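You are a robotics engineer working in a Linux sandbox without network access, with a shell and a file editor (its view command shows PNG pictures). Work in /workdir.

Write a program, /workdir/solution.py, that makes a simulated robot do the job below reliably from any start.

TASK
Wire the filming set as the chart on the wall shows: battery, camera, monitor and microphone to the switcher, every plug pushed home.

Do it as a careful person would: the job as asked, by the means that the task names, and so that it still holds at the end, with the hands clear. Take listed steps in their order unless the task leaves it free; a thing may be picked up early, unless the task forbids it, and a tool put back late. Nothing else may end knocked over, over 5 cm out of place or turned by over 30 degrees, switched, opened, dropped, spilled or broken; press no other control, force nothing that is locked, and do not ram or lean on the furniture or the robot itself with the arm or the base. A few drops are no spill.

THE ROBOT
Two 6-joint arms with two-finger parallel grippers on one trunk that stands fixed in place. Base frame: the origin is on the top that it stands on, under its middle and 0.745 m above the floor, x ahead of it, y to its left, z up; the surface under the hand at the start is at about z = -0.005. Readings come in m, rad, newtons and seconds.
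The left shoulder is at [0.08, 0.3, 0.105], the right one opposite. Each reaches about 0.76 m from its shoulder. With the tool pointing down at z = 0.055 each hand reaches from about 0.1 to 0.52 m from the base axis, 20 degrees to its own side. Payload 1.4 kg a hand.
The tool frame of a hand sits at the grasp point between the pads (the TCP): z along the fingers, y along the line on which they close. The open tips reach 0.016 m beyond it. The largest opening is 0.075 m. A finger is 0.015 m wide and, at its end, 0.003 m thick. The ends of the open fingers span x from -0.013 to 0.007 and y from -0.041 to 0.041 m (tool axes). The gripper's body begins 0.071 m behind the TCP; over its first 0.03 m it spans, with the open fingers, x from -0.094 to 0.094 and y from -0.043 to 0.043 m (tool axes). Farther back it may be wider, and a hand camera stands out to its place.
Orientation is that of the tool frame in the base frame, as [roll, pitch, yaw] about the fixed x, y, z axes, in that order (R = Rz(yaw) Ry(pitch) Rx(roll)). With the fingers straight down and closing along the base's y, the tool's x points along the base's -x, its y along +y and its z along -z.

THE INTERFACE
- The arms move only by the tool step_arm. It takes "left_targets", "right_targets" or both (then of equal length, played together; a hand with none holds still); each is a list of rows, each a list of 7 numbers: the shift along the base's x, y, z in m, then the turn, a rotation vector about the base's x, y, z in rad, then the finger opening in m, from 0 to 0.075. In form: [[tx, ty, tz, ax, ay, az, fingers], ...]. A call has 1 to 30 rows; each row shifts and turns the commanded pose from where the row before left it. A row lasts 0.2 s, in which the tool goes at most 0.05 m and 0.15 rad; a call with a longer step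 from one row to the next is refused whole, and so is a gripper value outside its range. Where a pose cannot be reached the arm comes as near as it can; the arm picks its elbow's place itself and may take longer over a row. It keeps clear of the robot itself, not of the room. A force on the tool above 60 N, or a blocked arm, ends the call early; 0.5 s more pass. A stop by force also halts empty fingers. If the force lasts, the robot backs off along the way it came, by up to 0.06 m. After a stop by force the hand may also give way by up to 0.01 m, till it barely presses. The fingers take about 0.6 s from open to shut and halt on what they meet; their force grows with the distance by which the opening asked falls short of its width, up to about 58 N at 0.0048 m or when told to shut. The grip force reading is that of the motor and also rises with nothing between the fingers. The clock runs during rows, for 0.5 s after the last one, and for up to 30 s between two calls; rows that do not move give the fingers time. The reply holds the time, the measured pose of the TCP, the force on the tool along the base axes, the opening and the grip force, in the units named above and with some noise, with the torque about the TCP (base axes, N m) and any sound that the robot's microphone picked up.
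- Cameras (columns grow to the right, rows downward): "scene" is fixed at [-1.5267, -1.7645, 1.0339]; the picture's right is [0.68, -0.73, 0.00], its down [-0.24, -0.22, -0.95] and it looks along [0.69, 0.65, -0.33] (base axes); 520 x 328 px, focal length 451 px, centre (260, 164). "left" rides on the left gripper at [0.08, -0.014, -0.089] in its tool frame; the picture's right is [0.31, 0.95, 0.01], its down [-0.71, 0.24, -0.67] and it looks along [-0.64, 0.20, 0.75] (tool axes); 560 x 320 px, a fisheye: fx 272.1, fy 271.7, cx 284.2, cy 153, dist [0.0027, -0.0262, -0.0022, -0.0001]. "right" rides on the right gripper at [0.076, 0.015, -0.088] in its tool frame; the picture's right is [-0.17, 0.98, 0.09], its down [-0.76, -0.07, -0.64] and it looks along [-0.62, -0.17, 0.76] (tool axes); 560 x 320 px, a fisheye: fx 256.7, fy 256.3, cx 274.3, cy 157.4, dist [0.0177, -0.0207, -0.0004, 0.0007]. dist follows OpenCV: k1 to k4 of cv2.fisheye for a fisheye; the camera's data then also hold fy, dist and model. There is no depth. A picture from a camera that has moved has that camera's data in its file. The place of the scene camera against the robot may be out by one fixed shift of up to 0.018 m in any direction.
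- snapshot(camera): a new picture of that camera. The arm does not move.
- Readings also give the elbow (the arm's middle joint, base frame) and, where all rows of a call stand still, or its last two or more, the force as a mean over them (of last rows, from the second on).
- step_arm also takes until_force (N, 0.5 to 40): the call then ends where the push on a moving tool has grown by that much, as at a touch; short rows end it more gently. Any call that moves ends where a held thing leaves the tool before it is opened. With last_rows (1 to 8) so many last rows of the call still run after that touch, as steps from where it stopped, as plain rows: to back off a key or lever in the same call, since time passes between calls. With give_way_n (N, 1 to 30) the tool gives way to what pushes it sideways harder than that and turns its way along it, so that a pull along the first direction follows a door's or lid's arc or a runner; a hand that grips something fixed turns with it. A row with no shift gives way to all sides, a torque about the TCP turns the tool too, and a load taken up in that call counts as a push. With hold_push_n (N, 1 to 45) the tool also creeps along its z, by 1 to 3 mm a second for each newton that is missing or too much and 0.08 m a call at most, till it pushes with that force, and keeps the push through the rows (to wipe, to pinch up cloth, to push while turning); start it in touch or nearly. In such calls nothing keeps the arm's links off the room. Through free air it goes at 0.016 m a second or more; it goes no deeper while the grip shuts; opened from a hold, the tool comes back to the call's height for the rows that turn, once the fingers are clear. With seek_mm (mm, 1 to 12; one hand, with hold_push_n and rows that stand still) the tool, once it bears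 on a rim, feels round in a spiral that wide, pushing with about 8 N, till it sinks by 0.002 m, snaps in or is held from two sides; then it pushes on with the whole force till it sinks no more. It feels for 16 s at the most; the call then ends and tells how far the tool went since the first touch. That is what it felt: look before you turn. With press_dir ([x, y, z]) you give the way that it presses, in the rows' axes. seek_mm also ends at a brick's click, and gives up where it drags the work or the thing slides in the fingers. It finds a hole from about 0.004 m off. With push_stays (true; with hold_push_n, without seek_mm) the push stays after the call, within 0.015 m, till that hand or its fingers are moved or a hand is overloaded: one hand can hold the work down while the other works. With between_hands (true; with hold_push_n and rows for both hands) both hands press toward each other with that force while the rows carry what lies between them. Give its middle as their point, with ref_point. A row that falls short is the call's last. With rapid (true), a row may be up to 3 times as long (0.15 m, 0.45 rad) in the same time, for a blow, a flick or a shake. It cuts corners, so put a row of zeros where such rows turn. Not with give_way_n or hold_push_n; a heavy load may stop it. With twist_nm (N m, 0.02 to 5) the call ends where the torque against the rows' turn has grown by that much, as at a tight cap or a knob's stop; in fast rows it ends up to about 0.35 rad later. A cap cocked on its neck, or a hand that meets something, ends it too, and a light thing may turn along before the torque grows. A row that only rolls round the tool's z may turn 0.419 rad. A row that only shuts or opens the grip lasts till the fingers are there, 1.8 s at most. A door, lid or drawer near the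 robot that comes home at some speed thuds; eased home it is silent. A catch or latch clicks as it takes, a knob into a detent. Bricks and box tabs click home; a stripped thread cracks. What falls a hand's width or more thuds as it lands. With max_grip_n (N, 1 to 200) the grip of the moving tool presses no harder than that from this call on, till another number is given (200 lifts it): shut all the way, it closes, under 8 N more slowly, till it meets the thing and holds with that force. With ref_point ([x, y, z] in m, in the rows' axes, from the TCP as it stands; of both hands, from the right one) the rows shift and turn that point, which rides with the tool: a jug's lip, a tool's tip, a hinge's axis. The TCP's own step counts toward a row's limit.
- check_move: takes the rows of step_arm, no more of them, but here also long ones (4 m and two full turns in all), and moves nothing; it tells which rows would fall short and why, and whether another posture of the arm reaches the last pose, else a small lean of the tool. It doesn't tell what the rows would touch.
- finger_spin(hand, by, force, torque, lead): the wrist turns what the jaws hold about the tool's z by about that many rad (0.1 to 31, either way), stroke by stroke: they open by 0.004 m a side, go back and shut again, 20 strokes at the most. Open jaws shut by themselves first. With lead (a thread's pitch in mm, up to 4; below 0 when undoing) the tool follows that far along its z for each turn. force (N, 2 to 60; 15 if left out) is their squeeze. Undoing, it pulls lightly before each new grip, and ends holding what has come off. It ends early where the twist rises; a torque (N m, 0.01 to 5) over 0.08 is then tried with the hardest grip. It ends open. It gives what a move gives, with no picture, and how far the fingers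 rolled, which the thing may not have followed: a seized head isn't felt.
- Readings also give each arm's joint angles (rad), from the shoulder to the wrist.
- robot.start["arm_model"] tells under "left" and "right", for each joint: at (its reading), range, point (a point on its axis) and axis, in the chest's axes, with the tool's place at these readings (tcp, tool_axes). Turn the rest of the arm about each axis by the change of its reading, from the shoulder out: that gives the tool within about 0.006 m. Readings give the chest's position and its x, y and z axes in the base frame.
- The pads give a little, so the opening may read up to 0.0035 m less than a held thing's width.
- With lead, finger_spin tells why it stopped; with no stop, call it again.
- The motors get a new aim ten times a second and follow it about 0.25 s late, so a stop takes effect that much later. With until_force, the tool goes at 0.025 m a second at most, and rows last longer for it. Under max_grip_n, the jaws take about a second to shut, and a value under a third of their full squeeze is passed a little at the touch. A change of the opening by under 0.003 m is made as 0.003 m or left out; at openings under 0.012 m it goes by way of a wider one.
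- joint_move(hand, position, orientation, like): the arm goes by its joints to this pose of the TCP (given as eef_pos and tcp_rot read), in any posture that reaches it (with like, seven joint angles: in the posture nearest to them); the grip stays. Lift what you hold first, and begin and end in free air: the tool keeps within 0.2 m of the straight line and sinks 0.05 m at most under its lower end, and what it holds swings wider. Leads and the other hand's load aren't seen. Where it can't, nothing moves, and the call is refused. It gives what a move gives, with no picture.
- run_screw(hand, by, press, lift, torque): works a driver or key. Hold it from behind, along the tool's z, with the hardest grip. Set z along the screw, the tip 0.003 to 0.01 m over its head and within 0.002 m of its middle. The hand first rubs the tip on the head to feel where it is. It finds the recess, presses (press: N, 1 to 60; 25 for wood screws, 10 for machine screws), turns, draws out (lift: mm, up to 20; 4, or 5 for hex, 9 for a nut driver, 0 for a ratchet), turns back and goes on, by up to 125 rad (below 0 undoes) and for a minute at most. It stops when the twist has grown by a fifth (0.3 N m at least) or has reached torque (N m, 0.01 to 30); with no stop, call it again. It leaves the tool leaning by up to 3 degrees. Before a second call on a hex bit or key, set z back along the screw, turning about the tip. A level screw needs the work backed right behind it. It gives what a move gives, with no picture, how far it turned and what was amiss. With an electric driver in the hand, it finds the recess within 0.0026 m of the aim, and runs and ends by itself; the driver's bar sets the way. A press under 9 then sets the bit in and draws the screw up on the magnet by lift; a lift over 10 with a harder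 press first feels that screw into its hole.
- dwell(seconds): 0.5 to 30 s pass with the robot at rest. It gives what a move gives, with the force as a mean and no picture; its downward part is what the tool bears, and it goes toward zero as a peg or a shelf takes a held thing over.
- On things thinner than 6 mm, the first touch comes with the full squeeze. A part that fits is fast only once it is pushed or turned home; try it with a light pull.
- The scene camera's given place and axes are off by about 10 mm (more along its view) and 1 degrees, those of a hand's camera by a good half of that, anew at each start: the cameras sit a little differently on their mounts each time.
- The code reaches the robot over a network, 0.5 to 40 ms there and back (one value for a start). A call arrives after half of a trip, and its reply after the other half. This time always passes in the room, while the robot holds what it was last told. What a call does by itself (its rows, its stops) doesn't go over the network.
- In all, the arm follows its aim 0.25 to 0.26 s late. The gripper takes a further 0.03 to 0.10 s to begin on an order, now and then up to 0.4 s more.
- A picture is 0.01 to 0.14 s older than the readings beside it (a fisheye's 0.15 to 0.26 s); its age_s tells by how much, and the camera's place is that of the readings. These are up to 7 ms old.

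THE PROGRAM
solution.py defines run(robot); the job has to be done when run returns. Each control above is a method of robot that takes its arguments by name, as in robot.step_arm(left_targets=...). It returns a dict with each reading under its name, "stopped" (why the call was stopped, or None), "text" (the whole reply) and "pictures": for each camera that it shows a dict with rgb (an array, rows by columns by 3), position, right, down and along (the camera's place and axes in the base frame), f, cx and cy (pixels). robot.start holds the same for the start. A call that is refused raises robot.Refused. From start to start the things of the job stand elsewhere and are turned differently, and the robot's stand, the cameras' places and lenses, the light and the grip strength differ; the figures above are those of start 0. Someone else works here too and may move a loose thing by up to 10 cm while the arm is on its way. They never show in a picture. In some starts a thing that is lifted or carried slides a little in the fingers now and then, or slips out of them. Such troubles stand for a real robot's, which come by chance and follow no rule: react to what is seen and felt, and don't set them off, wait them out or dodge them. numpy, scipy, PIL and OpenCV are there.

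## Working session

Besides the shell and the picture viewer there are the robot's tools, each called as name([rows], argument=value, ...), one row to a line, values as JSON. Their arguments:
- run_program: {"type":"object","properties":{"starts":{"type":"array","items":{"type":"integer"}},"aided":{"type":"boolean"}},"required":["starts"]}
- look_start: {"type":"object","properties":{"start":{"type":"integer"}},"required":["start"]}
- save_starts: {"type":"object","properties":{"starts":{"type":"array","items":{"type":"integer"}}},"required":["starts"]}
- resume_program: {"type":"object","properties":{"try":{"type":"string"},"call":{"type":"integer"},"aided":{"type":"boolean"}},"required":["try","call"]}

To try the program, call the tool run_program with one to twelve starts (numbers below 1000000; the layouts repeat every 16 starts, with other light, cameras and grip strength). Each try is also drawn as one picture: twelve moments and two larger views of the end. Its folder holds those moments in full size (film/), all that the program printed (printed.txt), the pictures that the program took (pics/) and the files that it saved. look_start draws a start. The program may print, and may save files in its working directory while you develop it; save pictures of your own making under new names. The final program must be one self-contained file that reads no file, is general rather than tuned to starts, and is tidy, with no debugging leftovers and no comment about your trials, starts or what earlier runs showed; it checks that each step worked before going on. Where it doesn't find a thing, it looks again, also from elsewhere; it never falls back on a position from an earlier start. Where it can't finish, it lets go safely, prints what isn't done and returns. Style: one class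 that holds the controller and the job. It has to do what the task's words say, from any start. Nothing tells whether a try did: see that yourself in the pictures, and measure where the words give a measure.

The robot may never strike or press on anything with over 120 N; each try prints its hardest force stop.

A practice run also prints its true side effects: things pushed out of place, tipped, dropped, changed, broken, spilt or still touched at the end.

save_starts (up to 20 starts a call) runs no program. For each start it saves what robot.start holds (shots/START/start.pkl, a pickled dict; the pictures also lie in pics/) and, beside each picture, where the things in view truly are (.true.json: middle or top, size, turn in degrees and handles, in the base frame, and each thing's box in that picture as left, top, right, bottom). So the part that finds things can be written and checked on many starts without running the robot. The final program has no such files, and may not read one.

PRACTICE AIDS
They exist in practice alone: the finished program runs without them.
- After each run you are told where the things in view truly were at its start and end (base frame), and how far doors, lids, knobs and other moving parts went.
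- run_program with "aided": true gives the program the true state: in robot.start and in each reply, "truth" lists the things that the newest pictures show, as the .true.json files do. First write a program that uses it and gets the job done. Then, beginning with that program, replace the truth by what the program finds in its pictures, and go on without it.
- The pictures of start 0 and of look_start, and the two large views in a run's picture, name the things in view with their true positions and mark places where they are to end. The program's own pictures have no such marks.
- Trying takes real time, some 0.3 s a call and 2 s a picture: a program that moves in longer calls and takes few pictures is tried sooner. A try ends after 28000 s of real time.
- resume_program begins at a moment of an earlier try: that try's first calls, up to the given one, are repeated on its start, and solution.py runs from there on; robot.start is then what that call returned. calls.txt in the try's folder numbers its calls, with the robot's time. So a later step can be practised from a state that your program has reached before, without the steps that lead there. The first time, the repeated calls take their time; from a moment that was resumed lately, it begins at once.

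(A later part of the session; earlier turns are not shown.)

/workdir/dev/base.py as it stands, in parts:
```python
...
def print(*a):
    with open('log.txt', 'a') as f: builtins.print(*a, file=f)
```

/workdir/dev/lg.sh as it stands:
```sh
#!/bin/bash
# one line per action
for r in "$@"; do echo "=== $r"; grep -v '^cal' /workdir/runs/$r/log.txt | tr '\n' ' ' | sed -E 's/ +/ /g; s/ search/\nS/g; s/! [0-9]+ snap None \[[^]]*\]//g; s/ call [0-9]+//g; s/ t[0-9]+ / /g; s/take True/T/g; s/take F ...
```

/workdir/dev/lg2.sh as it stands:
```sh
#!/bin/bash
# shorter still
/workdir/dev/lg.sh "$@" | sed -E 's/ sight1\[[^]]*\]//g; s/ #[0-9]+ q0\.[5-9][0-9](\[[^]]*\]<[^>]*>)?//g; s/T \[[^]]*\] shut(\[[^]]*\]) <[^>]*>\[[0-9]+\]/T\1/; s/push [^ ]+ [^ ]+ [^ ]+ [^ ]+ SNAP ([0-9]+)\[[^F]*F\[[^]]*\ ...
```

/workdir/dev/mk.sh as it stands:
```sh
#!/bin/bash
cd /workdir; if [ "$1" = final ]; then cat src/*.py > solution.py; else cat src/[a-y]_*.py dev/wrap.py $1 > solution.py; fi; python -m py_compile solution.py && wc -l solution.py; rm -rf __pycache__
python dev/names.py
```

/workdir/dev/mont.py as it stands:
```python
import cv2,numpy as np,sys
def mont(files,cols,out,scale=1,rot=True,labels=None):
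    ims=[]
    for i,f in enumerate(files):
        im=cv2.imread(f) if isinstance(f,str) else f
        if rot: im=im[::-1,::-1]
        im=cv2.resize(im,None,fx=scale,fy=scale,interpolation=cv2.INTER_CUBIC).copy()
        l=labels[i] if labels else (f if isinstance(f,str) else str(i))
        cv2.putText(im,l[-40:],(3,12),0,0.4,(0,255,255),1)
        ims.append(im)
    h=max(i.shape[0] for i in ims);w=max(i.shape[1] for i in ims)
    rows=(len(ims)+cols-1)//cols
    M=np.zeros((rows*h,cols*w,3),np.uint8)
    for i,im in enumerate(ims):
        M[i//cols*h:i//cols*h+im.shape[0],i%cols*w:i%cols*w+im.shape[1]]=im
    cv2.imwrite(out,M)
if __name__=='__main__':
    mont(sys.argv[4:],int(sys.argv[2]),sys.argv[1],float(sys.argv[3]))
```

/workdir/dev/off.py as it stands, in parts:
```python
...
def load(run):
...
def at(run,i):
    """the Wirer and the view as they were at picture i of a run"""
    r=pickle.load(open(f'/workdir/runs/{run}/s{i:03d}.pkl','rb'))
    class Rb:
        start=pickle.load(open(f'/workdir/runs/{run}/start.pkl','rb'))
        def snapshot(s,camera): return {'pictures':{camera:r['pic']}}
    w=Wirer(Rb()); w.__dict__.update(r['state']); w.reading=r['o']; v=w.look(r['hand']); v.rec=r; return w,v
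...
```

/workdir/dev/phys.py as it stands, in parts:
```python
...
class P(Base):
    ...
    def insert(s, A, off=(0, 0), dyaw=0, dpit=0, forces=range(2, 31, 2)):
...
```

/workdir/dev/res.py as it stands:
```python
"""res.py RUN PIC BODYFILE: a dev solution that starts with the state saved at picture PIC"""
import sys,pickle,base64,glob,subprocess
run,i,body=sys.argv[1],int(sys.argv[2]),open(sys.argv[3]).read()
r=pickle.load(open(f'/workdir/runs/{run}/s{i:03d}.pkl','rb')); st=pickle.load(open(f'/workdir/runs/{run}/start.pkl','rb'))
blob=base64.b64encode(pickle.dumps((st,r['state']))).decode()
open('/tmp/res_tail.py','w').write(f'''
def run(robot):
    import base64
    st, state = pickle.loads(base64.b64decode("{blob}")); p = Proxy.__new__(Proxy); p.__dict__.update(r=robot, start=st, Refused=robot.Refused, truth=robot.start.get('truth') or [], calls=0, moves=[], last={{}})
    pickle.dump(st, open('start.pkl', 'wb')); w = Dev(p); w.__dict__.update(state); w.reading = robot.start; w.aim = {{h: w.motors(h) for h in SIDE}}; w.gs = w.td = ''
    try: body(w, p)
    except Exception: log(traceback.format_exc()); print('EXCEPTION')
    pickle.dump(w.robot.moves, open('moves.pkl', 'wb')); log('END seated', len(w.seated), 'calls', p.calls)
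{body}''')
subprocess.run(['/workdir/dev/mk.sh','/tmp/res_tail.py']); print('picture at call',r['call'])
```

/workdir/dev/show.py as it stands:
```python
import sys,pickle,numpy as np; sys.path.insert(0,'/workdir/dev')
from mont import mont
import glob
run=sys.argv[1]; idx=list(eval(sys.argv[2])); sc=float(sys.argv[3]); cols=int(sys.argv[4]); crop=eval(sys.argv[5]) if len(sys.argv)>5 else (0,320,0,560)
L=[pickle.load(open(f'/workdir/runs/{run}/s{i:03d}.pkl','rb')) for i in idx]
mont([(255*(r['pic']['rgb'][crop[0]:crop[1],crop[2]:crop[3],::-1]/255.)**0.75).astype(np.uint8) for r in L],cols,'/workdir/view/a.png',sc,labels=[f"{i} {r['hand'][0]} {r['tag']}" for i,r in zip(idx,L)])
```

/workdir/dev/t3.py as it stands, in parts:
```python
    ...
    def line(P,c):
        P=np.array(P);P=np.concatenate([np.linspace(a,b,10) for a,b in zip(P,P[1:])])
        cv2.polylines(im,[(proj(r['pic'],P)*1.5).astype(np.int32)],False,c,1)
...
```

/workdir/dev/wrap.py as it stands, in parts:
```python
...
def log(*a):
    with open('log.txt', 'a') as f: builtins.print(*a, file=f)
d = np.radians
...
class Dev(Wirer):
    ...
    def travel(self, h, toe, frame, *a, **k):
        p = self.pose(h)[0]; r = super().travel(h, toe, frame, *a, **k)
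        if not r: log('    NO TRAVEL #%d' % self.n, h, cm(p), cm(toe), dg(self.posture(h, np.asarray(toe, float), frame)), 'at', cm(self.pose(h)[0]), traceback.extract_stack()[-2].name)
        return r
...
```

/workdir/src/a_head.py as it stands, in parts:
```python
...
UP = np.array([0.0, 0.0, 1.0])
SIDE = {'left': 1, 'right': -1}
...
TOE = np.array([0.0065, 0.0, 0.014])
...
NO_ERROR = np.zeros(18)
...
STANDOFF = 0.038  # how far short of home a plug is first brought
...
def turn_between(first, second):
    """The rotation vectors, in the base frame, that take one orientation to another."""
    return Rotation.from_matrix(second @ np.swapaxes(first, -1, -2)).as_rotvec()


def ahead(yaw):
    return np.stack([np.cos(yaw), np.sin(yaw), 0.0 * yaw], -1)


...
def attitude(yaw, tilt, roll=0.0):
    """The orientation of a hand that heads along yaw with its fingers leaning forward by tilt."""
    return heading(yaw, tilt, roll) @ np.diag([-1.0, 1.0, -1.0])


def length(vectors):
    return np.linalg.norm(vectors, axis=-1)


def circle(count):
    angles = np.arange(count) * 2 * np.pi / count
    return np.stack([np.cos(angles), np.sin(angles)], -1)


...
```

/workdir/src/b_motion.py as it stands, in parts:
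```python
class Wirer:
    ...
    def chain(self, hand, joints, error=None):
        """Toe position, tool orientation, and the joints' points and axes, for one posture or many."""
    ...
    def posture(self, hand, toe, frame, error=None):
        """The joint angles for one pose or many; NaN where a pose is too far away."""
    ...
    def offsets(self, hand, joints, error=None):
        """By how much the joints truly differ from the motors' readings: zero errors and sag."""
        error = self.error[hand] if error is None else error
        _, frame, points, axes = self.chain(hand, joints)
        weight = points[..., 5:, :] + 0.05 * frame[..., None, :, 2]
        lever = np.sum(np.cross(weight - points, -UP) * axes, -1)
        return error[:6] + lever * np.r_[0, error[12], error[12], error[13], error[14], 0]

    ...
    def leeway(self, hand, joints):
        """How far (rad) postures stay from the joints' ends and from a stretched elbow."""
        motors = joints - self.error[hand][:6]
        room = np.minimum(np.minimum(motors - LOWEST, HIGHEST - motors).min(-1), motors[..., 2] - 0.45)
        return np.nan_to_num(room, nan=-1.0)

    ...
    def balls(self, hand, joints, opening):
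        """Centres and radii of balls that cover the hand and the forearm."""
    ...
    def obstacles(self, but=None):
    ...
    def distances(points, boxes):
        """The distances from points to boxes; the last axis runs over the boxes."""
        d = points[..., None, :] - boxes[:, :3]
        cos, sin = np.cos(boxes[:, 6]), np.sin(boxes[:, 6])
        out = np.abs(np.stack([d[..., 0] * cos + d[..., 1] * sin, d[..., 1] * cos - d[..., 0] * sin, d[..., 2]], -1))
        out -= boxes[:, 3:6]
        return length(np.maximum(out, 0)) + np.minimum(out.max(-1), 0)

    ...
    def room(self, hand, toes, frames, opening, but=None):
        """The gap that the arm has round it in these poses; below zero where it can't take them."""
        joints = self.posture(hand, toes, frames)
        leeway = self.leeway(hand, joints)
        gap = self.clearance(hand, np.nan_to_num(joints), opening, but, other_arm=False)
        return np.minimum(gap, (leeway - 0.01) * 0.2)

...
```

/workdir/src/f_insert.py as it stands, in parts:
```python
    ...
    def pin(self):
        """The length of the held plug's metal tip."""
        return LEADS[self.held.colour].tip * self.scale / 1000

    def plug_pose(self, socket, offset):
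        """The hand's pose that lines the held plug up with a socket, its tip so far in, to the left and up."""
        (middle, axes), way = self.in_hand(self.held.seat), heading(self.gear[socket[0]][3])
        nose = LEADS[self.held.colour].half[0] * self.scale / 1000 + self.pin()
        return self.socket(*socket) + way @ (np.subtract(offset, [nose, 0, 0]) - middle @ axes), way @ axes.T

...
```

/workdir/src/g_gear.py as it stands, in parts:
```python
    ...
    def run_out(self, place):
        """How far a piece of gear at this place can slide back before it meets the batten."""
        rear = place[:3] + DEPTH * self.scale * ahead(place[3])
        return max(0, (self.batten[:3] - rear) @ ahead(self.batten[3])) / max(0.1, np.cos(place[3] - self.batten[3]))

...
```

```bash
cd /workdir && dev/lg2.sh 030_start22 030_start28 | cut -c1-190; dev/lg2.sh 030_start25 | tail -n +12 | head -12 | cut -c1-330
```

```text
=== 030_start22

S #32 DO STAND battery [-133 343]<20> [-148 353]<0> shut[11.6] ~ battery [533 409 16] [516 399 -4]
S #43 left blue [346 350] <62> <0 43> camera c5.3 T[20.4] SNAP12 SEATED
S #48 b[367 -61]<-66>0.92 left blue [367 -61] <-66> <0 37> IN 2 c1.1 T[19.7] ! 182 stopped in row 6 left hand: the arm was blocked [push, push, press, press] push [-3.3 0.4 -0.3]<1 0> 28[10.
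S #67 left white [394 72] <64> <0 32> cord10 lay [260 344]<73> c9.3 F [-0.4 0.9 2.3] shut[0.7] -
S #78 left red [249 -93] <-99> <0 37> monitor c11.4 T[19.9] SNAP10 SEATED
S #82 r[242 236]<91>0.98 right red [242 236] <91> <0 37> OUT c0.9 T[19.7] SNAP12 SEATED
S #95 left white [384 -34] <98> <-180 32> cord25? haul [233 -32]<-180> c7.2 T[2.0] -
S #100 left white [389 120] <34> <0 43> battery c8.9 F -
S #104 left white [319 79] <23> <0 32> cord8 lay [259 360]<90> c9.4 F -
S #115 right white [319 79] <26> <0 32> cord8 lay [285 153]<36> c9.3 T[2.6] CL0.26 -
S #121 left white [326 215] <63> <0 43> battery c6.8 T[12.6] SNAP18 SEATED
S #125 w[273 90]<-74>0.98 left white [273 90] <-74> <0 43> 12 V c0.7 T[12.6] ~ battery [516 399 -4] [546 396 -2] SNAP12 SEATED
S #131 y[142 251]<127>0.88 y[150 -195]<-109>0.87 left yellow [150 -195] <-109> <0 32> lay [290 -240]<-36> c18.7 T[12.8] -
S #136 y[293 -247]<-47>0.99 y[146 168]<98>0.99 right yellow [293 -247] <-47> <0 37> microphone c11.6 T[12.6] SNAP16 SEATED
S #140 y[158 13]<97>0.98 right yellow [158 13] <97> <0 37> MIC c0.8 T[12.6] SNAP14 SEATED END seated 8 calls 630 pics 143 t 1141 real 1678 
=== 030_start28

S #23 DO STAND battery [-205 375]<-10> [-137 336]<0> shut[10.8] ~ battery [357 380 0] [427 364 11]
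S #30 DO STAND microphone [-156 -333]<-30> [-134 -352]<-0> shut[32.6] ~ microphone [542 -329 -17] [564 -312 13]
S #33 right blue [372 -101] <-70> <-180 3> cord4 lay [332 -304]<-63> c8.5 T[2.1] -
S #36 right blue [348 -334] <-71> <0 37> monitor c6.8 T[18.5] SNAP16 SEATED
S #40 b[355 91]<71>0.91 right blue [355 91] <71> <0 37> OUT c0.6 T[18.5] SNAP14 SEATED
S #45 left white [318 128] <93> <-180 3> lay [260 360]<71> c11.5 T[12.0] -
S #56 left white [261 362] <79> <0 43> battery c6.5 T[12.0] SNAP20 SEATED ~ battery [427 364 11] [456 369 9]
S #61 w[346 15]<-58>0.90 left white [263 189] <-74> <0 32> cord20 haul [190 268]<135> c5.3 T[1.7] -
S #63 w[297 93]<-65>0.88 left white [253 146] <-33> <0 3> cord7 lay [301 130]<-45> c5.1 T[3.0] -
S #65 w[335 55]<-72>0.95 right white [322 93] <-64> <-180 32> cord4 lay [263 120]<-94> c4.4 F [-0.6 0.3 0.4] shut[0.6] -
S #76 w[338 56]<-70>0.98 left white [338 56] <-70> <0 37> 12 V c5.1 F -
S #78 w[337 54]<-68>0.99 left white [322 91] <-64> <0 32> cord4 lay [263 120]<-94> c4.3 T[1.7] -
S #80 w[264 66]<-72>1.01 left white [264 66] <-72> <0 37> 12 V c0.6 T[12.0] SNAP18 SEATED
S #87 left red [272 296] <114> <0 3> lay [260 380]<66> c11.7 T[18.9] -
S #92 left red [265 392] <88> <0 43> camera c6.7 T[18.7] ! 451 stopped in row 6 left hand: the arm was blocked [push, push, press, press] push [-2.6 -0.4 0.9]<0 0> 28[44.0 -5.7 0.7][6.8 -0.5
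S #100 r[324 -34]<-72>0.97 left red [315 5] <-80> <0 32> cord4 lay [193 92]<-126> c3.9 T[1.8] -
S #103 r[147 -2]<-105>0.99 left red [147 -2] <-105> <0 37> IN 2 c0.9 T[18.5] SNAP14 SEATED
S #110 y[227 -312]<-85>0.99 y[205 130]<109>0.98 right yellow [227 -312] <-85> <0 37> microphone c13.4 T[12.0] SNAP24 SEATED
S #114 y[234 -15]<98>0.95 right yellow [234 -15] <98> <0 37> MIC c0.7 T[12.0] SNAP24 SEATED END seated 8 calls 620 pics 117 t 1076 real 1723 
S #75 left red [269 334] <72> <0 43> camera c11.5 T[20.4] SNAP18 SEATED ~ camera [481 125 -10] [506 123 -15]
S #79 r[173 -94]<-119>0.98 left red [173 -94] <-119> <0 37> IN 2 c0.7 T[20.7] SNAP24 SEATED
S #86 right blue [285 -172] <-97> <-180 3> lay [200 -360]<-77> c12.7 T[20.0] -
S #89 right blue [198 -356] <-78> <0 37> monitor c7.9 T[20.0] SNAP20 SEATED
S #93 b[264 73]<61>1.02 left blue [231 23] <45> <-180 3> cord6 lay [203 -20]<93> c4.1 T[2.2] -
S #95 b[216 39]<55>0.94 right blue [216 39] <55> <0 37> OUT c0.7 T[20.4] ! 506 stopped in row 9 right hand: the arm was blocked [push, push, press, press] push [-5.9 1.6 1.4]<1 -1> 40[-1.5 -7.1 -2.0][-3.1 -5.4 -4.3]<2 -7>F[0 -1 -0] after [-9.2 -5.4 -1.8] true [-10.5 -5.3 -1.0]<0 -4> SNAP16 SEATED
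S #103 y[150 59]<67>1.00 y[150 -360]<-90>0.88 right yellow [150 59] <67> <0 37> MIC c16.7 T[12.9] SNAP20 SEATED
S #109 y[147 -388]<-76>1.01
S #119 y[146 -386]<-77>1.01 left yellow [145 -209] <-109> <0 32> cord18 haul [248 -201]<0> c4.7 T[1.9] -
S #126 y[140 -393]<-83>1.01 right yellow [167 -177] <-99> <-180 3> cord22 haul [266 -180]<0> c5.2 T[3.0] -
S #130 y[114 -403]<-103>1.01 left yellow [199 -182] <-99> <0 32> cord24 haul [260 -173]<0> c5.6 T[2.6] -
S #137 y[114 -402]<-105>1.01 right yellow [211 -184] <-101> <-180 32> cord24 haul [270 -187]<0> c5.5 T[2.6] -
```

```bash
cd /workdir && dev/lg2.sh 030_start25 | tail -n +24 | cut -c1-150; dev/lg2.sh 030_start25 | head -11 | cut -c1-150; OMP_NUM_THREADS=1 python dev/show.py 030_start25 "[101,102,119,125,129,136]" 1 3
```

```text
S #148 y[116 -398]<-115>1.00 right yellow [170 -314] <-135> <-180 3> cord10 lay [189 -269]<-66> c9.5 T[2.2] -
S #150 y[218 -367]<-55>1.01 right yellow [218 -367] <-55> <0 37> microphone c0.6 T[12.9] CL0.26 NO TRAVEL #151 right [216 -362 49] [213 -411 69] <-48 
S #152 y[216 -372]<-51>1.00 right yellow [216 -372] <-51> <0 37> microphone c0.7 T[12.9] push [1.0 13.6 62.7]<5 3> 4[84.4 3.1 67.2][63.8 10.5 82.9]<8 
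S #159 y[211 -378]<-49>1.01 right yellow [211 -378] <-49> <0 37> microphone c1.0 T[12.9] CL0.31 push [0.8 13.9 54.4]<4 1> 6[87.7 5.8 66.2][63.3 13.8 8
S #175 y[207 -378]<-49>1.01 right yellow [207 -378] <-49> <0 37> microphone c1.1 T[13.3] CL0.40 push [3.6 8.1 55.4]<3 1> 4[88.5 6.2 65.3][65.0 13.9 80
S #180 y[206 -385]<-53>1.01 right yellow [206 -385] <-53> <0 32> lay [230 -360]<-66> c5.9 T[12.9] -
S #182 y[229 -368]<-43>0.99 right yellow [229 -368] <-43> <0 32> lay [230 -340]<-67> c4.3 T[12.9] -
S #184 y[230 -347]<-40>1.00 right yellow [200 -320] <-52> <0 3> cord4 lay [214 -303]<-67> c5.7 T[2.6] -
S #195 y[228 -363]<-44>1.01 right yellow [228 -363] <-44> <0 37> microphone c1.0 T[12.9] sight0[0.0 0.0 0.0] NO TRAVEL #197 right [256 -398 68] [222 -
S #199 y[208 -351]<-43>1.00 right yellow [182 -322] <-55> <0 3> cord4 lay [214 -303]<-66> c5.7 T[2.6] -
S #201 y[225 -362]<-44>1.00 right yellow [225 -362] <-44> <0 32> lay [230 -340]<-66> c4.3 T[12.9] -
S #203 y[229 -348]<-43>1.00 right yellow [229 -348] <-43> <0 37> microphone c0.7 T[12.9] push [-5.3 11.4 54.1]<4 2> 12[81.6 -2.0 54.0][55.0 -1.3 60.1]
S #233 y[226 -356]<-13>0.96 right yellow [175 -331] <-61> <0 3> cord6 haul [171 -384]<-90> c9.4 T[2.6] - END seated 7 calls 1241 pics 234 t 2091 real 
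=== 030_start25

S #24 DO STAND battery [-152 343]<39> [-129 349]<39> shut[11.8] ~ battery [512 287 25] [499 287 24]
S #29 DO STAND battery [-167 340]<38> [-154 339]<0> shut[11.8] ~ battery [499 287 24] [513 241 -13]
S #34 DO STAND microphone [-166 -297]<-53> [-145 -312]<-52> shut[37.4] NO TRAVEL #34 right [286 -398 253] [169 -295 144] <27 -34 118 100 -28 99> at [2
S #37 DO STAND microphone [-177 -294]<-50> [-146 -363]<-0> shut[37.4] NO TRAVEL #37 right [294 -440 226] [168 -296 144] <27 -34 118 100 -28 98> at [29
S #40 right blue [345 100] <52> <0 32> cord10 lay [252 155]<121> c8.4 T[1.5] -
S #51 left white [249 -233] <-91> <0 37> 12 V c11.1 T[12.9] SNAP24 SEATED
S #64 w[254 255]<109>0.42 right white [240 133] <57> <0 32> cord13? haul [236 66]<-90> c8.9 T[2.2] -
S #66 w[244 149]<69>1.00 right white [244 149] <69> <0 32> lay [350 180]<37> c4.1 T[12.9] -
S #68 w[353 188]<27>0.98 left white [353 188] <27> <0 43> battery c0.6 T[12.9] SNAP24 SEATED ~ battery [513 241 -13] [537 236 -15]
```

View /workdir/view/a.png

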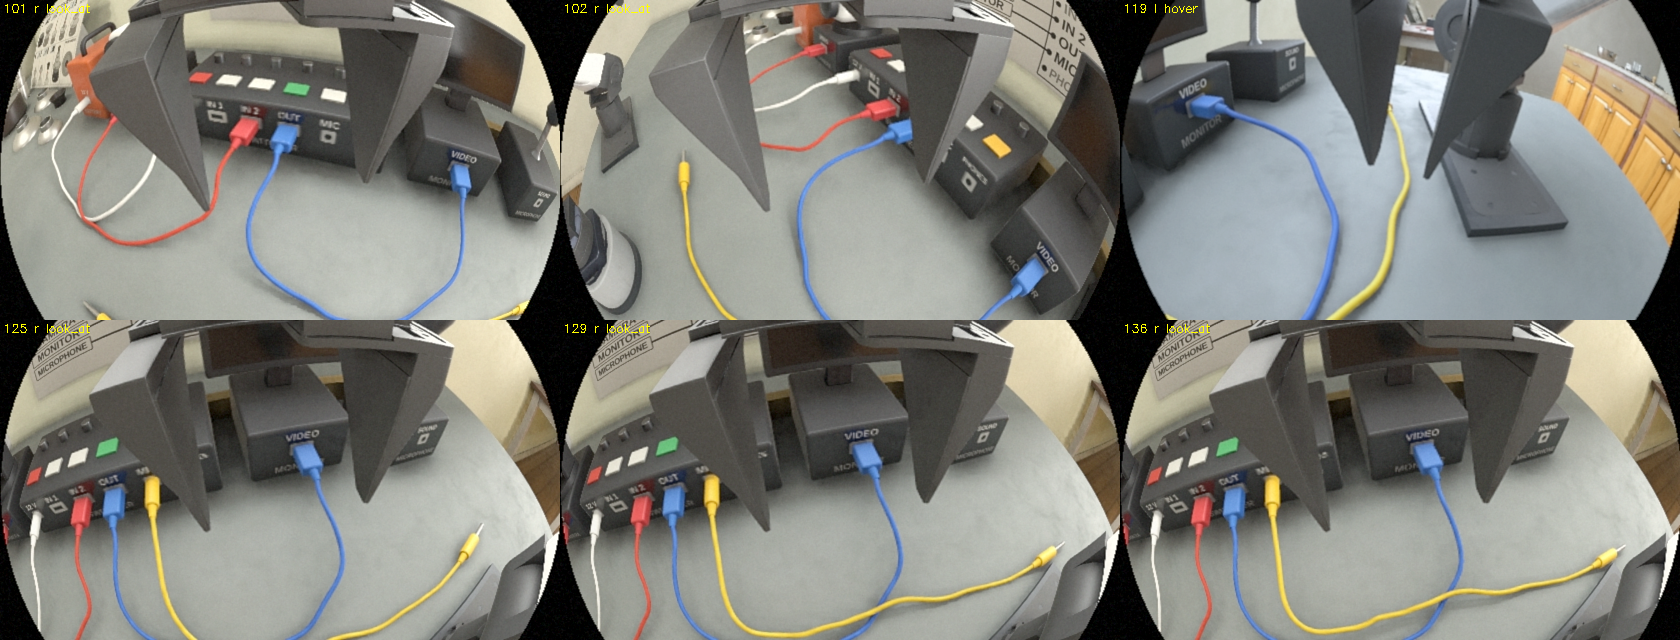

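```bash
cd /workdir && cat > dev/body_check.py <<'E'
def body(w, p):
    R = p.r; so = ('microphone', 'SOUND'); h = 'right'; out = []
    w.travel(h, np.array([.3, -.33, .16]), attitude(-0.4, .3))
    def ask(h, Q):
        toes, frames, _, _ = w.chain(h, np.vstack([w.aim[h], Q]), NO_ERROR); t = toes - frames @ TOE
        return R.check_move(**{h + '_targets': [[*map(float, np.r_[t[i + 1] - t[i], turn_between(frames[i], frames[i + 1])]), 0.013] for i in range(len(t) - 1)]})
    for tilt in (37, 25):
        w.held = Record(colour='yellow', tilt=d(tilt), seat=np.zeros(6)); q = w.posture(h, *w.plug_pose(so, [-0.004, 0, 0]))
        log(tilt, {k: v for k, v in ask(h, q - w.offsets(h, q)).items() if k not in ('truth', 'pictures')})
    rng = np.random.default_rng(0); w.error = {k: NO_ERROR for k in SIDE}; B = w.obstacles()[:6]
    while len(out) < 900:
        toe = np.array([rng.uniform(.1, .3), rng.uniform(-.48, .1), rng.choice([0, .04, .06, .08, .12])]); a = rng.uniform(-2.2, 2.2), rng.uniform(0, .85); q = w.posture(h, toe, attitude(*a))
        if w.leeway(h, q) > 0.02:
            c, r = w.balls(h, q, .013); g = (w.distances(c, B) - r[:, None]).min()
            if -0.015 < g < 0.035: out.append((q, toe, a, g, {k: v for k, v in ask(h, q).items() if k not in ('truth', 'pictures')}))
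    pickle.dump(out, open('check.pkl', 'wb'))
E
python dev/res.py 030_start25 24 dev/body_check.py
```

```text
1724 solution.py
UNUSED run
picture at call 74
```

resume_program(try="030_start25", call=74)

```text
start 25: the program ran to its end; ended at 161 s after 902 calls; force stops 0; side effects: none; picture: runs/031_start25/film.png
truly, at the start (base frame, m): yellow lead middle [0.141, -0.155, -0.005]; yellow plug middle [0.145, -0.382, -0.001], turned 170.0 degrees; red lead middle [0.241, 0.116, -0.005]; red plug middle [0.272, 0.329, -0.001], turned -10.0 degrees; red plug middle [0.187, -0.077, -0.001], turned 119.0 degrees; white lead middle [0.263, -0.009, -0.005]; white plug middle [0.3, 0.208, -0.001], turned -11.0 degrees; white plug middle [0.251, -0.231, -0.001], turned 179.0 degrees; blue lead middle [0.317, -0.017, -0.005]; blue plug middle [0.402, 0.186, -0.001], turned -28.0 degrees; blue plug middle [0.273, -0.235, -0.001], turned 173.0 degrees; battery middle [0.512, 0.287, 0.071], turned -65.0 degrees; monitor middle [0.392, -0.303, 0.095], turned -105.0 degrees; small fountain tier middle [0.448, 0.389, 0.008], turned -82.0 degrees; microphone middle [0.299, -0.421, 0.104], turned -157.0 degrees; camera middle [0.481, 0.125, 0.07], turned -100.0 degrees
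truly, at the end (base frame, m): yellow lead middle [0.141, -0.155, -0.005]; yellow plug middle [0.156, 0.068, -0.001], turned -20.0 degrees; yellow plug middle [0.145, -0.382, -0.001], turned 170.0 degrees; red lead middle [0.241, 0.116, -0.005]; red plug middle [0.272, 0.329, -0.001], turned -10.0 degrees; red plug middle [0.187, -0.077, -0.001], turned 119.0 degrees; white lead middle [0.263, -0.009, -0.005]; white plug middle [0.3, 0.208, -0.001], turned -11.0 degrees; white plug middle [0.251, -0.231, -0.001], turned 179.0 degrees; blue lead middle [0.317, -0.017, -0.005]; blue plug middle [0.402, 0.186, -0.001], turned -28.0 degrees; blue plug middle [0.273, -0.235, -0.001], turned 173.0 degrees; camera middle [0.481, 0.125, 0.07], turned -100.0 degrees; battery middle [0.499, 0.287, 0.071], turned -66.0 degrees; microphone middle [0.299, -0.421, 0.104], turned -157.0 degrees; small fountain tier middle [0.448, 0.389, 0.008], turned -82.0 degrees
```

```bash
cd /workdir && cut -c1-900 runs/031_start25/log.txt | tail; python - <<'E'
import pickle,collections,re
o=pickle.load(open('/workdir/runs/031_start25/check.pkl','rb'))
c=collections.Counter(re.sub(r'-?[0-9.]+','#',x[4]['text'])[:210] for x in o)
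for k,n in c.most_common(8): print(n,k)
E
```

```text
    NO TRAVEL #0 right [157 -380 220] [300 -330 160] <-6 -11 101 74 -5 16> at [157 -380 220] body
37 {'stopped': None, 'text': 'every row is in reach', 'every row is in reach': ''}
25 {'stopped': None, 'text': 'every row is in reach', 'every row is in reach': ''}
END seated 0 calls 0
306 every row is in reach
214 right hand would fall short: row # (row #: joint # at its end (# is at the shoulder); short by # m and # rad; another posture of the arm reaches the last pose)
209 right hand would fall short: row # (row #: the arm would meet the robot's body; short by # m and # rad; no clear posture reaches the last pose from here; it does with the tool turned by [#, #, #] rad about the 
91 right hand would fall short: row # (row #: the arm would meet the robot's body; short by # m and # rad; another posture of the arm reaches the last pose)
37 right hand would fall short: row # (row #: joint # at its end (# is at the shoulder); short by # m and # rad; no clear posture reaches the last pose from here; it does with the tool turned by [#, #, #] rad abou
32 right hand would fall short: row # (row #: the arm would meet the robot's body; short by # m and # rad; no clear posture reaches the last pose from here)
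11 right hand would fall short: row # (row #: joint # at its end (# is at the shoulder); short by # m and # rad; no clear posture reaches the last pose from here)
```

```bash
cd /workdir && cat > dev/t32.py <<'E'
import sys; sys.path.insert(0,'/workdir/dev')
from off import *
w,_=at('030_start25',24); w.error={k:NO_ERROR for k in SIDE}; h='right'
o=pickle.load(open('/workdir/runs/031_start25/check.pkl','rb'))
o=[x for x in o if 'every row' in x[4]['text'] or 'no clear' in x[4]['text'] and 'meet' in x[4]['text']]
Q=np.array([x[0] for x in o]); ok=np.array(['every row' in x[4]['text'] for x in o]); C,r=w.balls(h,Q,.013); B=w.obstacles()[:6]
D=w.distances(C,B)-r[:,None]; g=D.min((1,2)); ij=np.array([np.unravel_index(x.argmin(),x.shape) for x in D])
if __name__=='__main__':
  grp=np.digitize(ij[:,0],[22,28,30,32,33])
  for a in range(6):
    for b in range(6):
        m=(grp==a)&(ij[:,1]==b)
        if m.sum()>2: print(['finger','rail','front','bracket','camera','arm'][a],b,'ok',(m&ok).sum(),np.round(np.sort(g[m&ok])[:3]*1e3),'bad',(m&~ok).sum(),np.round(np.sort(g[m&~ok])[-6:]*1e3))
  im=np.full((700,1400,3),255,np.uint8)
  for c,k,x in zip(C,ok,o):
    col=(0,160,0) if k else (0,0,255); p=c[32]; P=lambda p:(int(700-(p[1]+.15)*2000),int(620-p[0]*2000))
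    cv2.circle(im,P(p),4,col,-1); cv2.line(im,P(p),P(p+.12*(x[1]-p)),col,1)
  for b in B: cv2.rectangle(im,P(b[:2]-b[3:5]),P(b[:2]+b[3:5]),(0,0,0),1)
  cv2.imwrite('/workdir/view/a.png',im)
E
OMP_NUM_THREADS=1 python dev/t32.py
```

```text
finger 4 ok 3 [15. 22. 33.] bad 2 [13. 24.]
finger 5 ok 10 [-5. 10. 20.] bad 11 [ 2.  2.  3. 12. 13. 20.]
rail 5 ok 69 [-6. -4.  2.] bad 83 [19. 20. 20. 20. 23. 27.]
bracket 5 ok 44 [-10.  -6.  -5.] bad 12 [-10. -10.  -4.  -2.   7.  13.]
camera 4 ok 6 [28. 32. 33.] bad 22 [12. 13. 20. 21. 21. 25.]
camera 5 ok 171 [-15. -13. -10.] bad 107 [13. 14. 15. 15. 17. 24.]
arm 5 ok 1 [24.] bad 2 [-13.  -4.]
```

View /workdir/view/a.png

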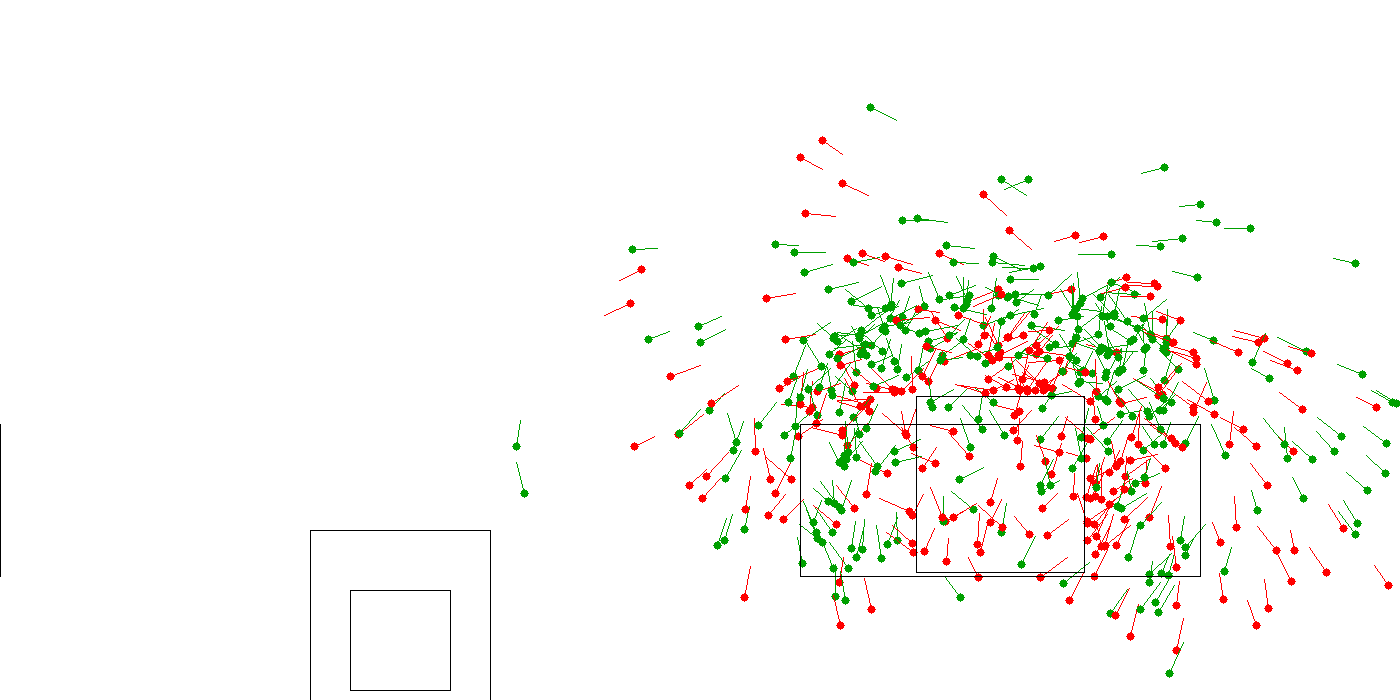

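```bash
cd /workdir && cat > dev/t33.py <<'E'
from t32 import *
from scipy.optimize import differential_evolution as de
toe,F,P,A=w.chain(h,Q)
def seg(C,a,b):
    t=np.clip(np.sum((C-a[:,None])*(b-a)[:,None],-1)/np.sum((b-a)**2,-1)[:,None],0,1); return length(C-a[:,None]-t[...,None]*(b-a)[:,None])
keep=[7,10,18,21]+list(range(22,35)); C0=C[:,keep]; r0=r[keep]
def gaps(x):
    R1,z1,R2,L2,R3,pl,cx,cy,cz,cr,rail=x/1e3; C=C0.copy(); r=r0.copy(); C[:,14]=toe+F@([cx,cy,cz]-TOE); r[14]=cr; r[4:10]+=rail
    G=[seg(C,P[:,0]*[1,1,0],P[:,0]*[1,1,0]+z1*UP)-R1,seg(C,P[:,1]-L2*A[:,1],P[:,1]+L2*A[:,1])-R2,seg(C,P[:,1],P[:,2])-R3,w.distances(C,B[4:5])[...,0]-pl]
    return np.array(G)-r
def loss(x):
    g=gaps(x).min((0,2)); return np.sum(np.log1p(np.logaddexp(0,-np.where(ok,1,-1)*g/.0015)))
res=de(loss,[(30,70),(20,130),(25,70),(1,50),(10,60),(0,35),(60,110),(-10,30),(-125,-80),(10,45),(-10,15)],maxiter=70,popsize=10,seed=0,polish=False)
G=gaps(res.x); g=G.min((0,2)); print(res.x.round(),res.fun,len(g),'wrong',((g>0)!=ok).sum()); print('bad but free',np.round(np.sort(g[~ok])[-14:]*1e3)); print('ok but hit',np.round(np.sort(g[ok])[:14]*1e3))
print(Counter((int(a),keep[b]) for a,b in [np.unravel_index(G[:,i].argmin(),G[:,i].shape) for i in np.flatnonzero(~ok)]).most_common(9))
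E
cd dev && OMP_NUM_THREADS=1 timeout 570 python t33.py
```

```text
[  39.   38.   45.    2.   47.   35.   78.   18. -118.   23.   15.] 66.86345501603871 547 wrong 36
bad but free [ 1.  1.  1.  2.  2.  2.  3.  4.  5.  8.  9. 20. 69. 87.]
ok but hit [-15. -14. -14. -12. -11. -11. -10. -10.  -6.  -6.  -5.  -3.  -3.  -2.]
[((2, 32), 105), ((2, 22), 47), ((2, 23), 35), ((3, 32), 32), ((2, 26), 9), ((2, 31), 5), ((2, 27), 3), ((2, 24), 2), ((3, 7), 1)]
```

```bash
cd /workdir && cat > dev/t33.py <<'E'
from t32 import *
from scipy.optimize import minimize
def seg(C,a,b):
    t=np.clip(np.sum((C-a[:,None])*(b-a)[:,None],-1)/np.sum((b-a)**2,-1)[:,None],0,1); return length(C-a[:,None]-t[...,None]*(b-a)[:,None])
def gaps(x,K):
    toe,F,P,A=K; x=x/1e3; S=x[3:].reshape(-1,4); C=toe[:,None]+(S[:,:3]-TOE)@np.swapaxes(F,1,2); u=(P[:,2]-P[:,1])/.264
    return np.array([seg(C,P[:,1]+x[0]*u,P[:,2])-.045,w.distances(C,B[4:5])[...,0]-x[1],seg(C,P[:,0]*[1,1,0],P[:,0]*[1,1,.6])-x[2]])-S[:,3]
K=w.chain(h,Q); rng=np.random.default_rng(0); best=None
def loss(x,s): return np.sum(np.log1p(np.logaddexp(0,-np.where(ok,1,-1)*gaps(x,K).min((0,2))/s)))
for i in range(7):
    x=np.r_[0,30,40,80,17,-110,23,-5,35,-80,30,-5,-35,-80,30,-66,35,-76,30,-66,-35,-76,30,40,0,-100,25,0,0,-30,15]+rng.normal(0,6,31)
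    for s in(.005,.002,.001): res=minimize(loss,x,(s,),method='L-BFGS-B',options=dict(maxiter=90,eps=1e-3)); x=res.x
    if best is None or res.fun<best.fun: best=res
x=best.x; G=gaps(x,K); g=G.min((0,2)); print(x[:3].round(),x[3:].reshape(-1,4).round().tolist(),'wrong',((g>0)!=ok).sum()); print('bad but free',np.round(np.sort(g[~ok])[-8:]*1e3),'ok but hit',np.round(np.sort(g[ok])[:8]*1e3))
print(Counter(tuple(map(int,np.unravel_index(G[:,i].argmin(),G[:,i].shape))) for i in np.flatnonzero(~ok)).most_common(9))
u,_=at('030_start25',151); so=('microphone','SOUND'); g0=u.gear[so[0]].copy(); print(g0,u.run_out(g0))
for back in (0,u.run_out(g0)):
  for tilt in (43,37,32,27,22):
    u.gear[so[0]]=g0+np.r_[back*ahead(g0[3]),0]; u.held=Record(colour='yellow',tilt=d(tilt),seat=np.zeros(6)); PP=[u.plug_pose(so,o) for o in([u.pin()-STANDOFF,0,.04],[-.01,0,.003],[-.004,0,0],[u.pin(),0,0])]; q=np.array([u.posture(h,*p) for p in PP]); G=gaps(x,w.chain(h,q-u.offsets(h,q)))
    print('%.3f'%back,tilt,np.round(G.min((0,2))*1e3),G.min(2).argmin(0),np.round([u.room(h,*p,.013)*1e3 for p in PP]))
E
cd dev && OMP_NUM_THREADS=1 timeout 570 python t33.py
```

```text
[-7. 36. 64.] [[82.0, 21.0, -121.0, 21.0], [0.0, 55.0, -51.0, 12.0], [-3.0, -51.0, -63.0, 15.0], [-74.0, 19.0, -36.0, 34.0], [-78.0, -44.0, -49.0, 34.0], [33.0, 24.0, -102.0, 17.0], [25.0, -37.0, 8.0, -10.0]] wrong 14
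bad but free [-0.  0.  0.  1.  3.  4. 67. 86.] ok but hit [-12. -10.  -2.  -2.  -2.  -1.  -0.   0.]
[((0, 0), 97), ((0, 1), 38), ((1, 0), 25), ((0, 2), 24), ((2, 0), 14), ((2, 2), 9), ((0, 5), 9), ((2, 1), 9), ((1, 6), 4)]
[ 0.27 -0.42  0.03 -0.22] 0.020275467037051857
0.000 43 [-20. -24. -22.  -5.] [0 0 0 0] [ 7.  6.  8. 12.]
0.000 37 [-10. -24. -23.  -3.] [0 0 0 0] [ 7.  7.  8. 10.]
0.000 32 [ -1. -20. -18.   3.] [0 0 0 0] [8. 8. 9. 7.]
0.000 27 [  7. -12. -11.  12.] [0 0 0 0] [ 9.  9. 10. -0.]
0.000 22 [15. -3. -1. 22.] [0 0 0 0] [ 11.  10.  12. -11.]
0.020 43 [-14. -18. -14.  10.] [0 0 0 0] [11. 11. 12. 12.]
0.020 37 [ -2. -16. -12.  13.] [0 0 0 0] [12. 11. 13. 10.]
0.020 32 [  8. -10.  -7.  20.] [0 0 0 0] [13. 12. 14.  7.]
0.020 27 [17. -2.  1. 28.] [0 0 0 0] [14. 13. 16. -0.]
0.020 22 [25.  9. 12. 39.] [0 0 0 0] [ 17.  16.  19. -11.]
```

```bash
cd /workdir && ls src dev keep runs | head -120 && wc -l src/*.py && mkdir -p keep/src030 && cp src/*.py keep/src030/
```

```text
dev:
base.py
body_blue.py
body_blue2.py
body_check.py
body_gear.py
body_shove.py
e1.py
e10.py
e11.py
e12.py
e2.py
e3.py
e4.py
e5.py
e6.py
e7.py
e8.py
e9.py
ed.py
faces.py
feas.py
geo.py
lay.py
layouts.pkl
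lg.sh
lg2.sh
m_003.pkl
m_004_start12.pkl
m_004_start6.pkl
mk.sh
mock.py
mont.py
names.py
off.py
phys.py
res.py
show.py
t1.py
t10.py
t11.py
t12.py
t13.py
t14.py
t15.py
t16.py
t17.py
t18.py
t19.py
t2.py
t20.py
t21.py
t22.py
t23.py
t24.py
t25.py
t26.py
t3.py
t30.py
t31.py
t32.py
t33.py
t4.py
t5.py
t6.py
t7.py
t8.py
t9.py
tilt.py
tr.py
wrap.py
wrap0.py

keep:
src022
src027
v022.py

runs:
002_start8
003_start8
004_start12
004_start6
005_start6
006_start6
007_start6
008_start6
009_start6
010_start6
011_start6
012_start6
013_start12
013_start2
013_start3
014_start6
015_start6
016_start0
016_start1
016_start13
016_start14
016_start15
016_start4
016_start5
016_start7
016_start9
017_start0
017_start2
017_start3
018_start0
018_start10
018_start2
018_start3
019_start0
019_start10
019_start11
019_start2
019_start3
019_start6
020_start3
021_start13
  180 src/a_head.py
  256 src/b_motion.py
  249 src/c_faces.py
  177 src/d_leads.py
   42 src/d_wall.py
  223 src/e_pick.py
  190 src/f_insert.py
  102 src/g_gear.py
  187 src/h_job.py
    4 src/z_main.py
 1610 total
```

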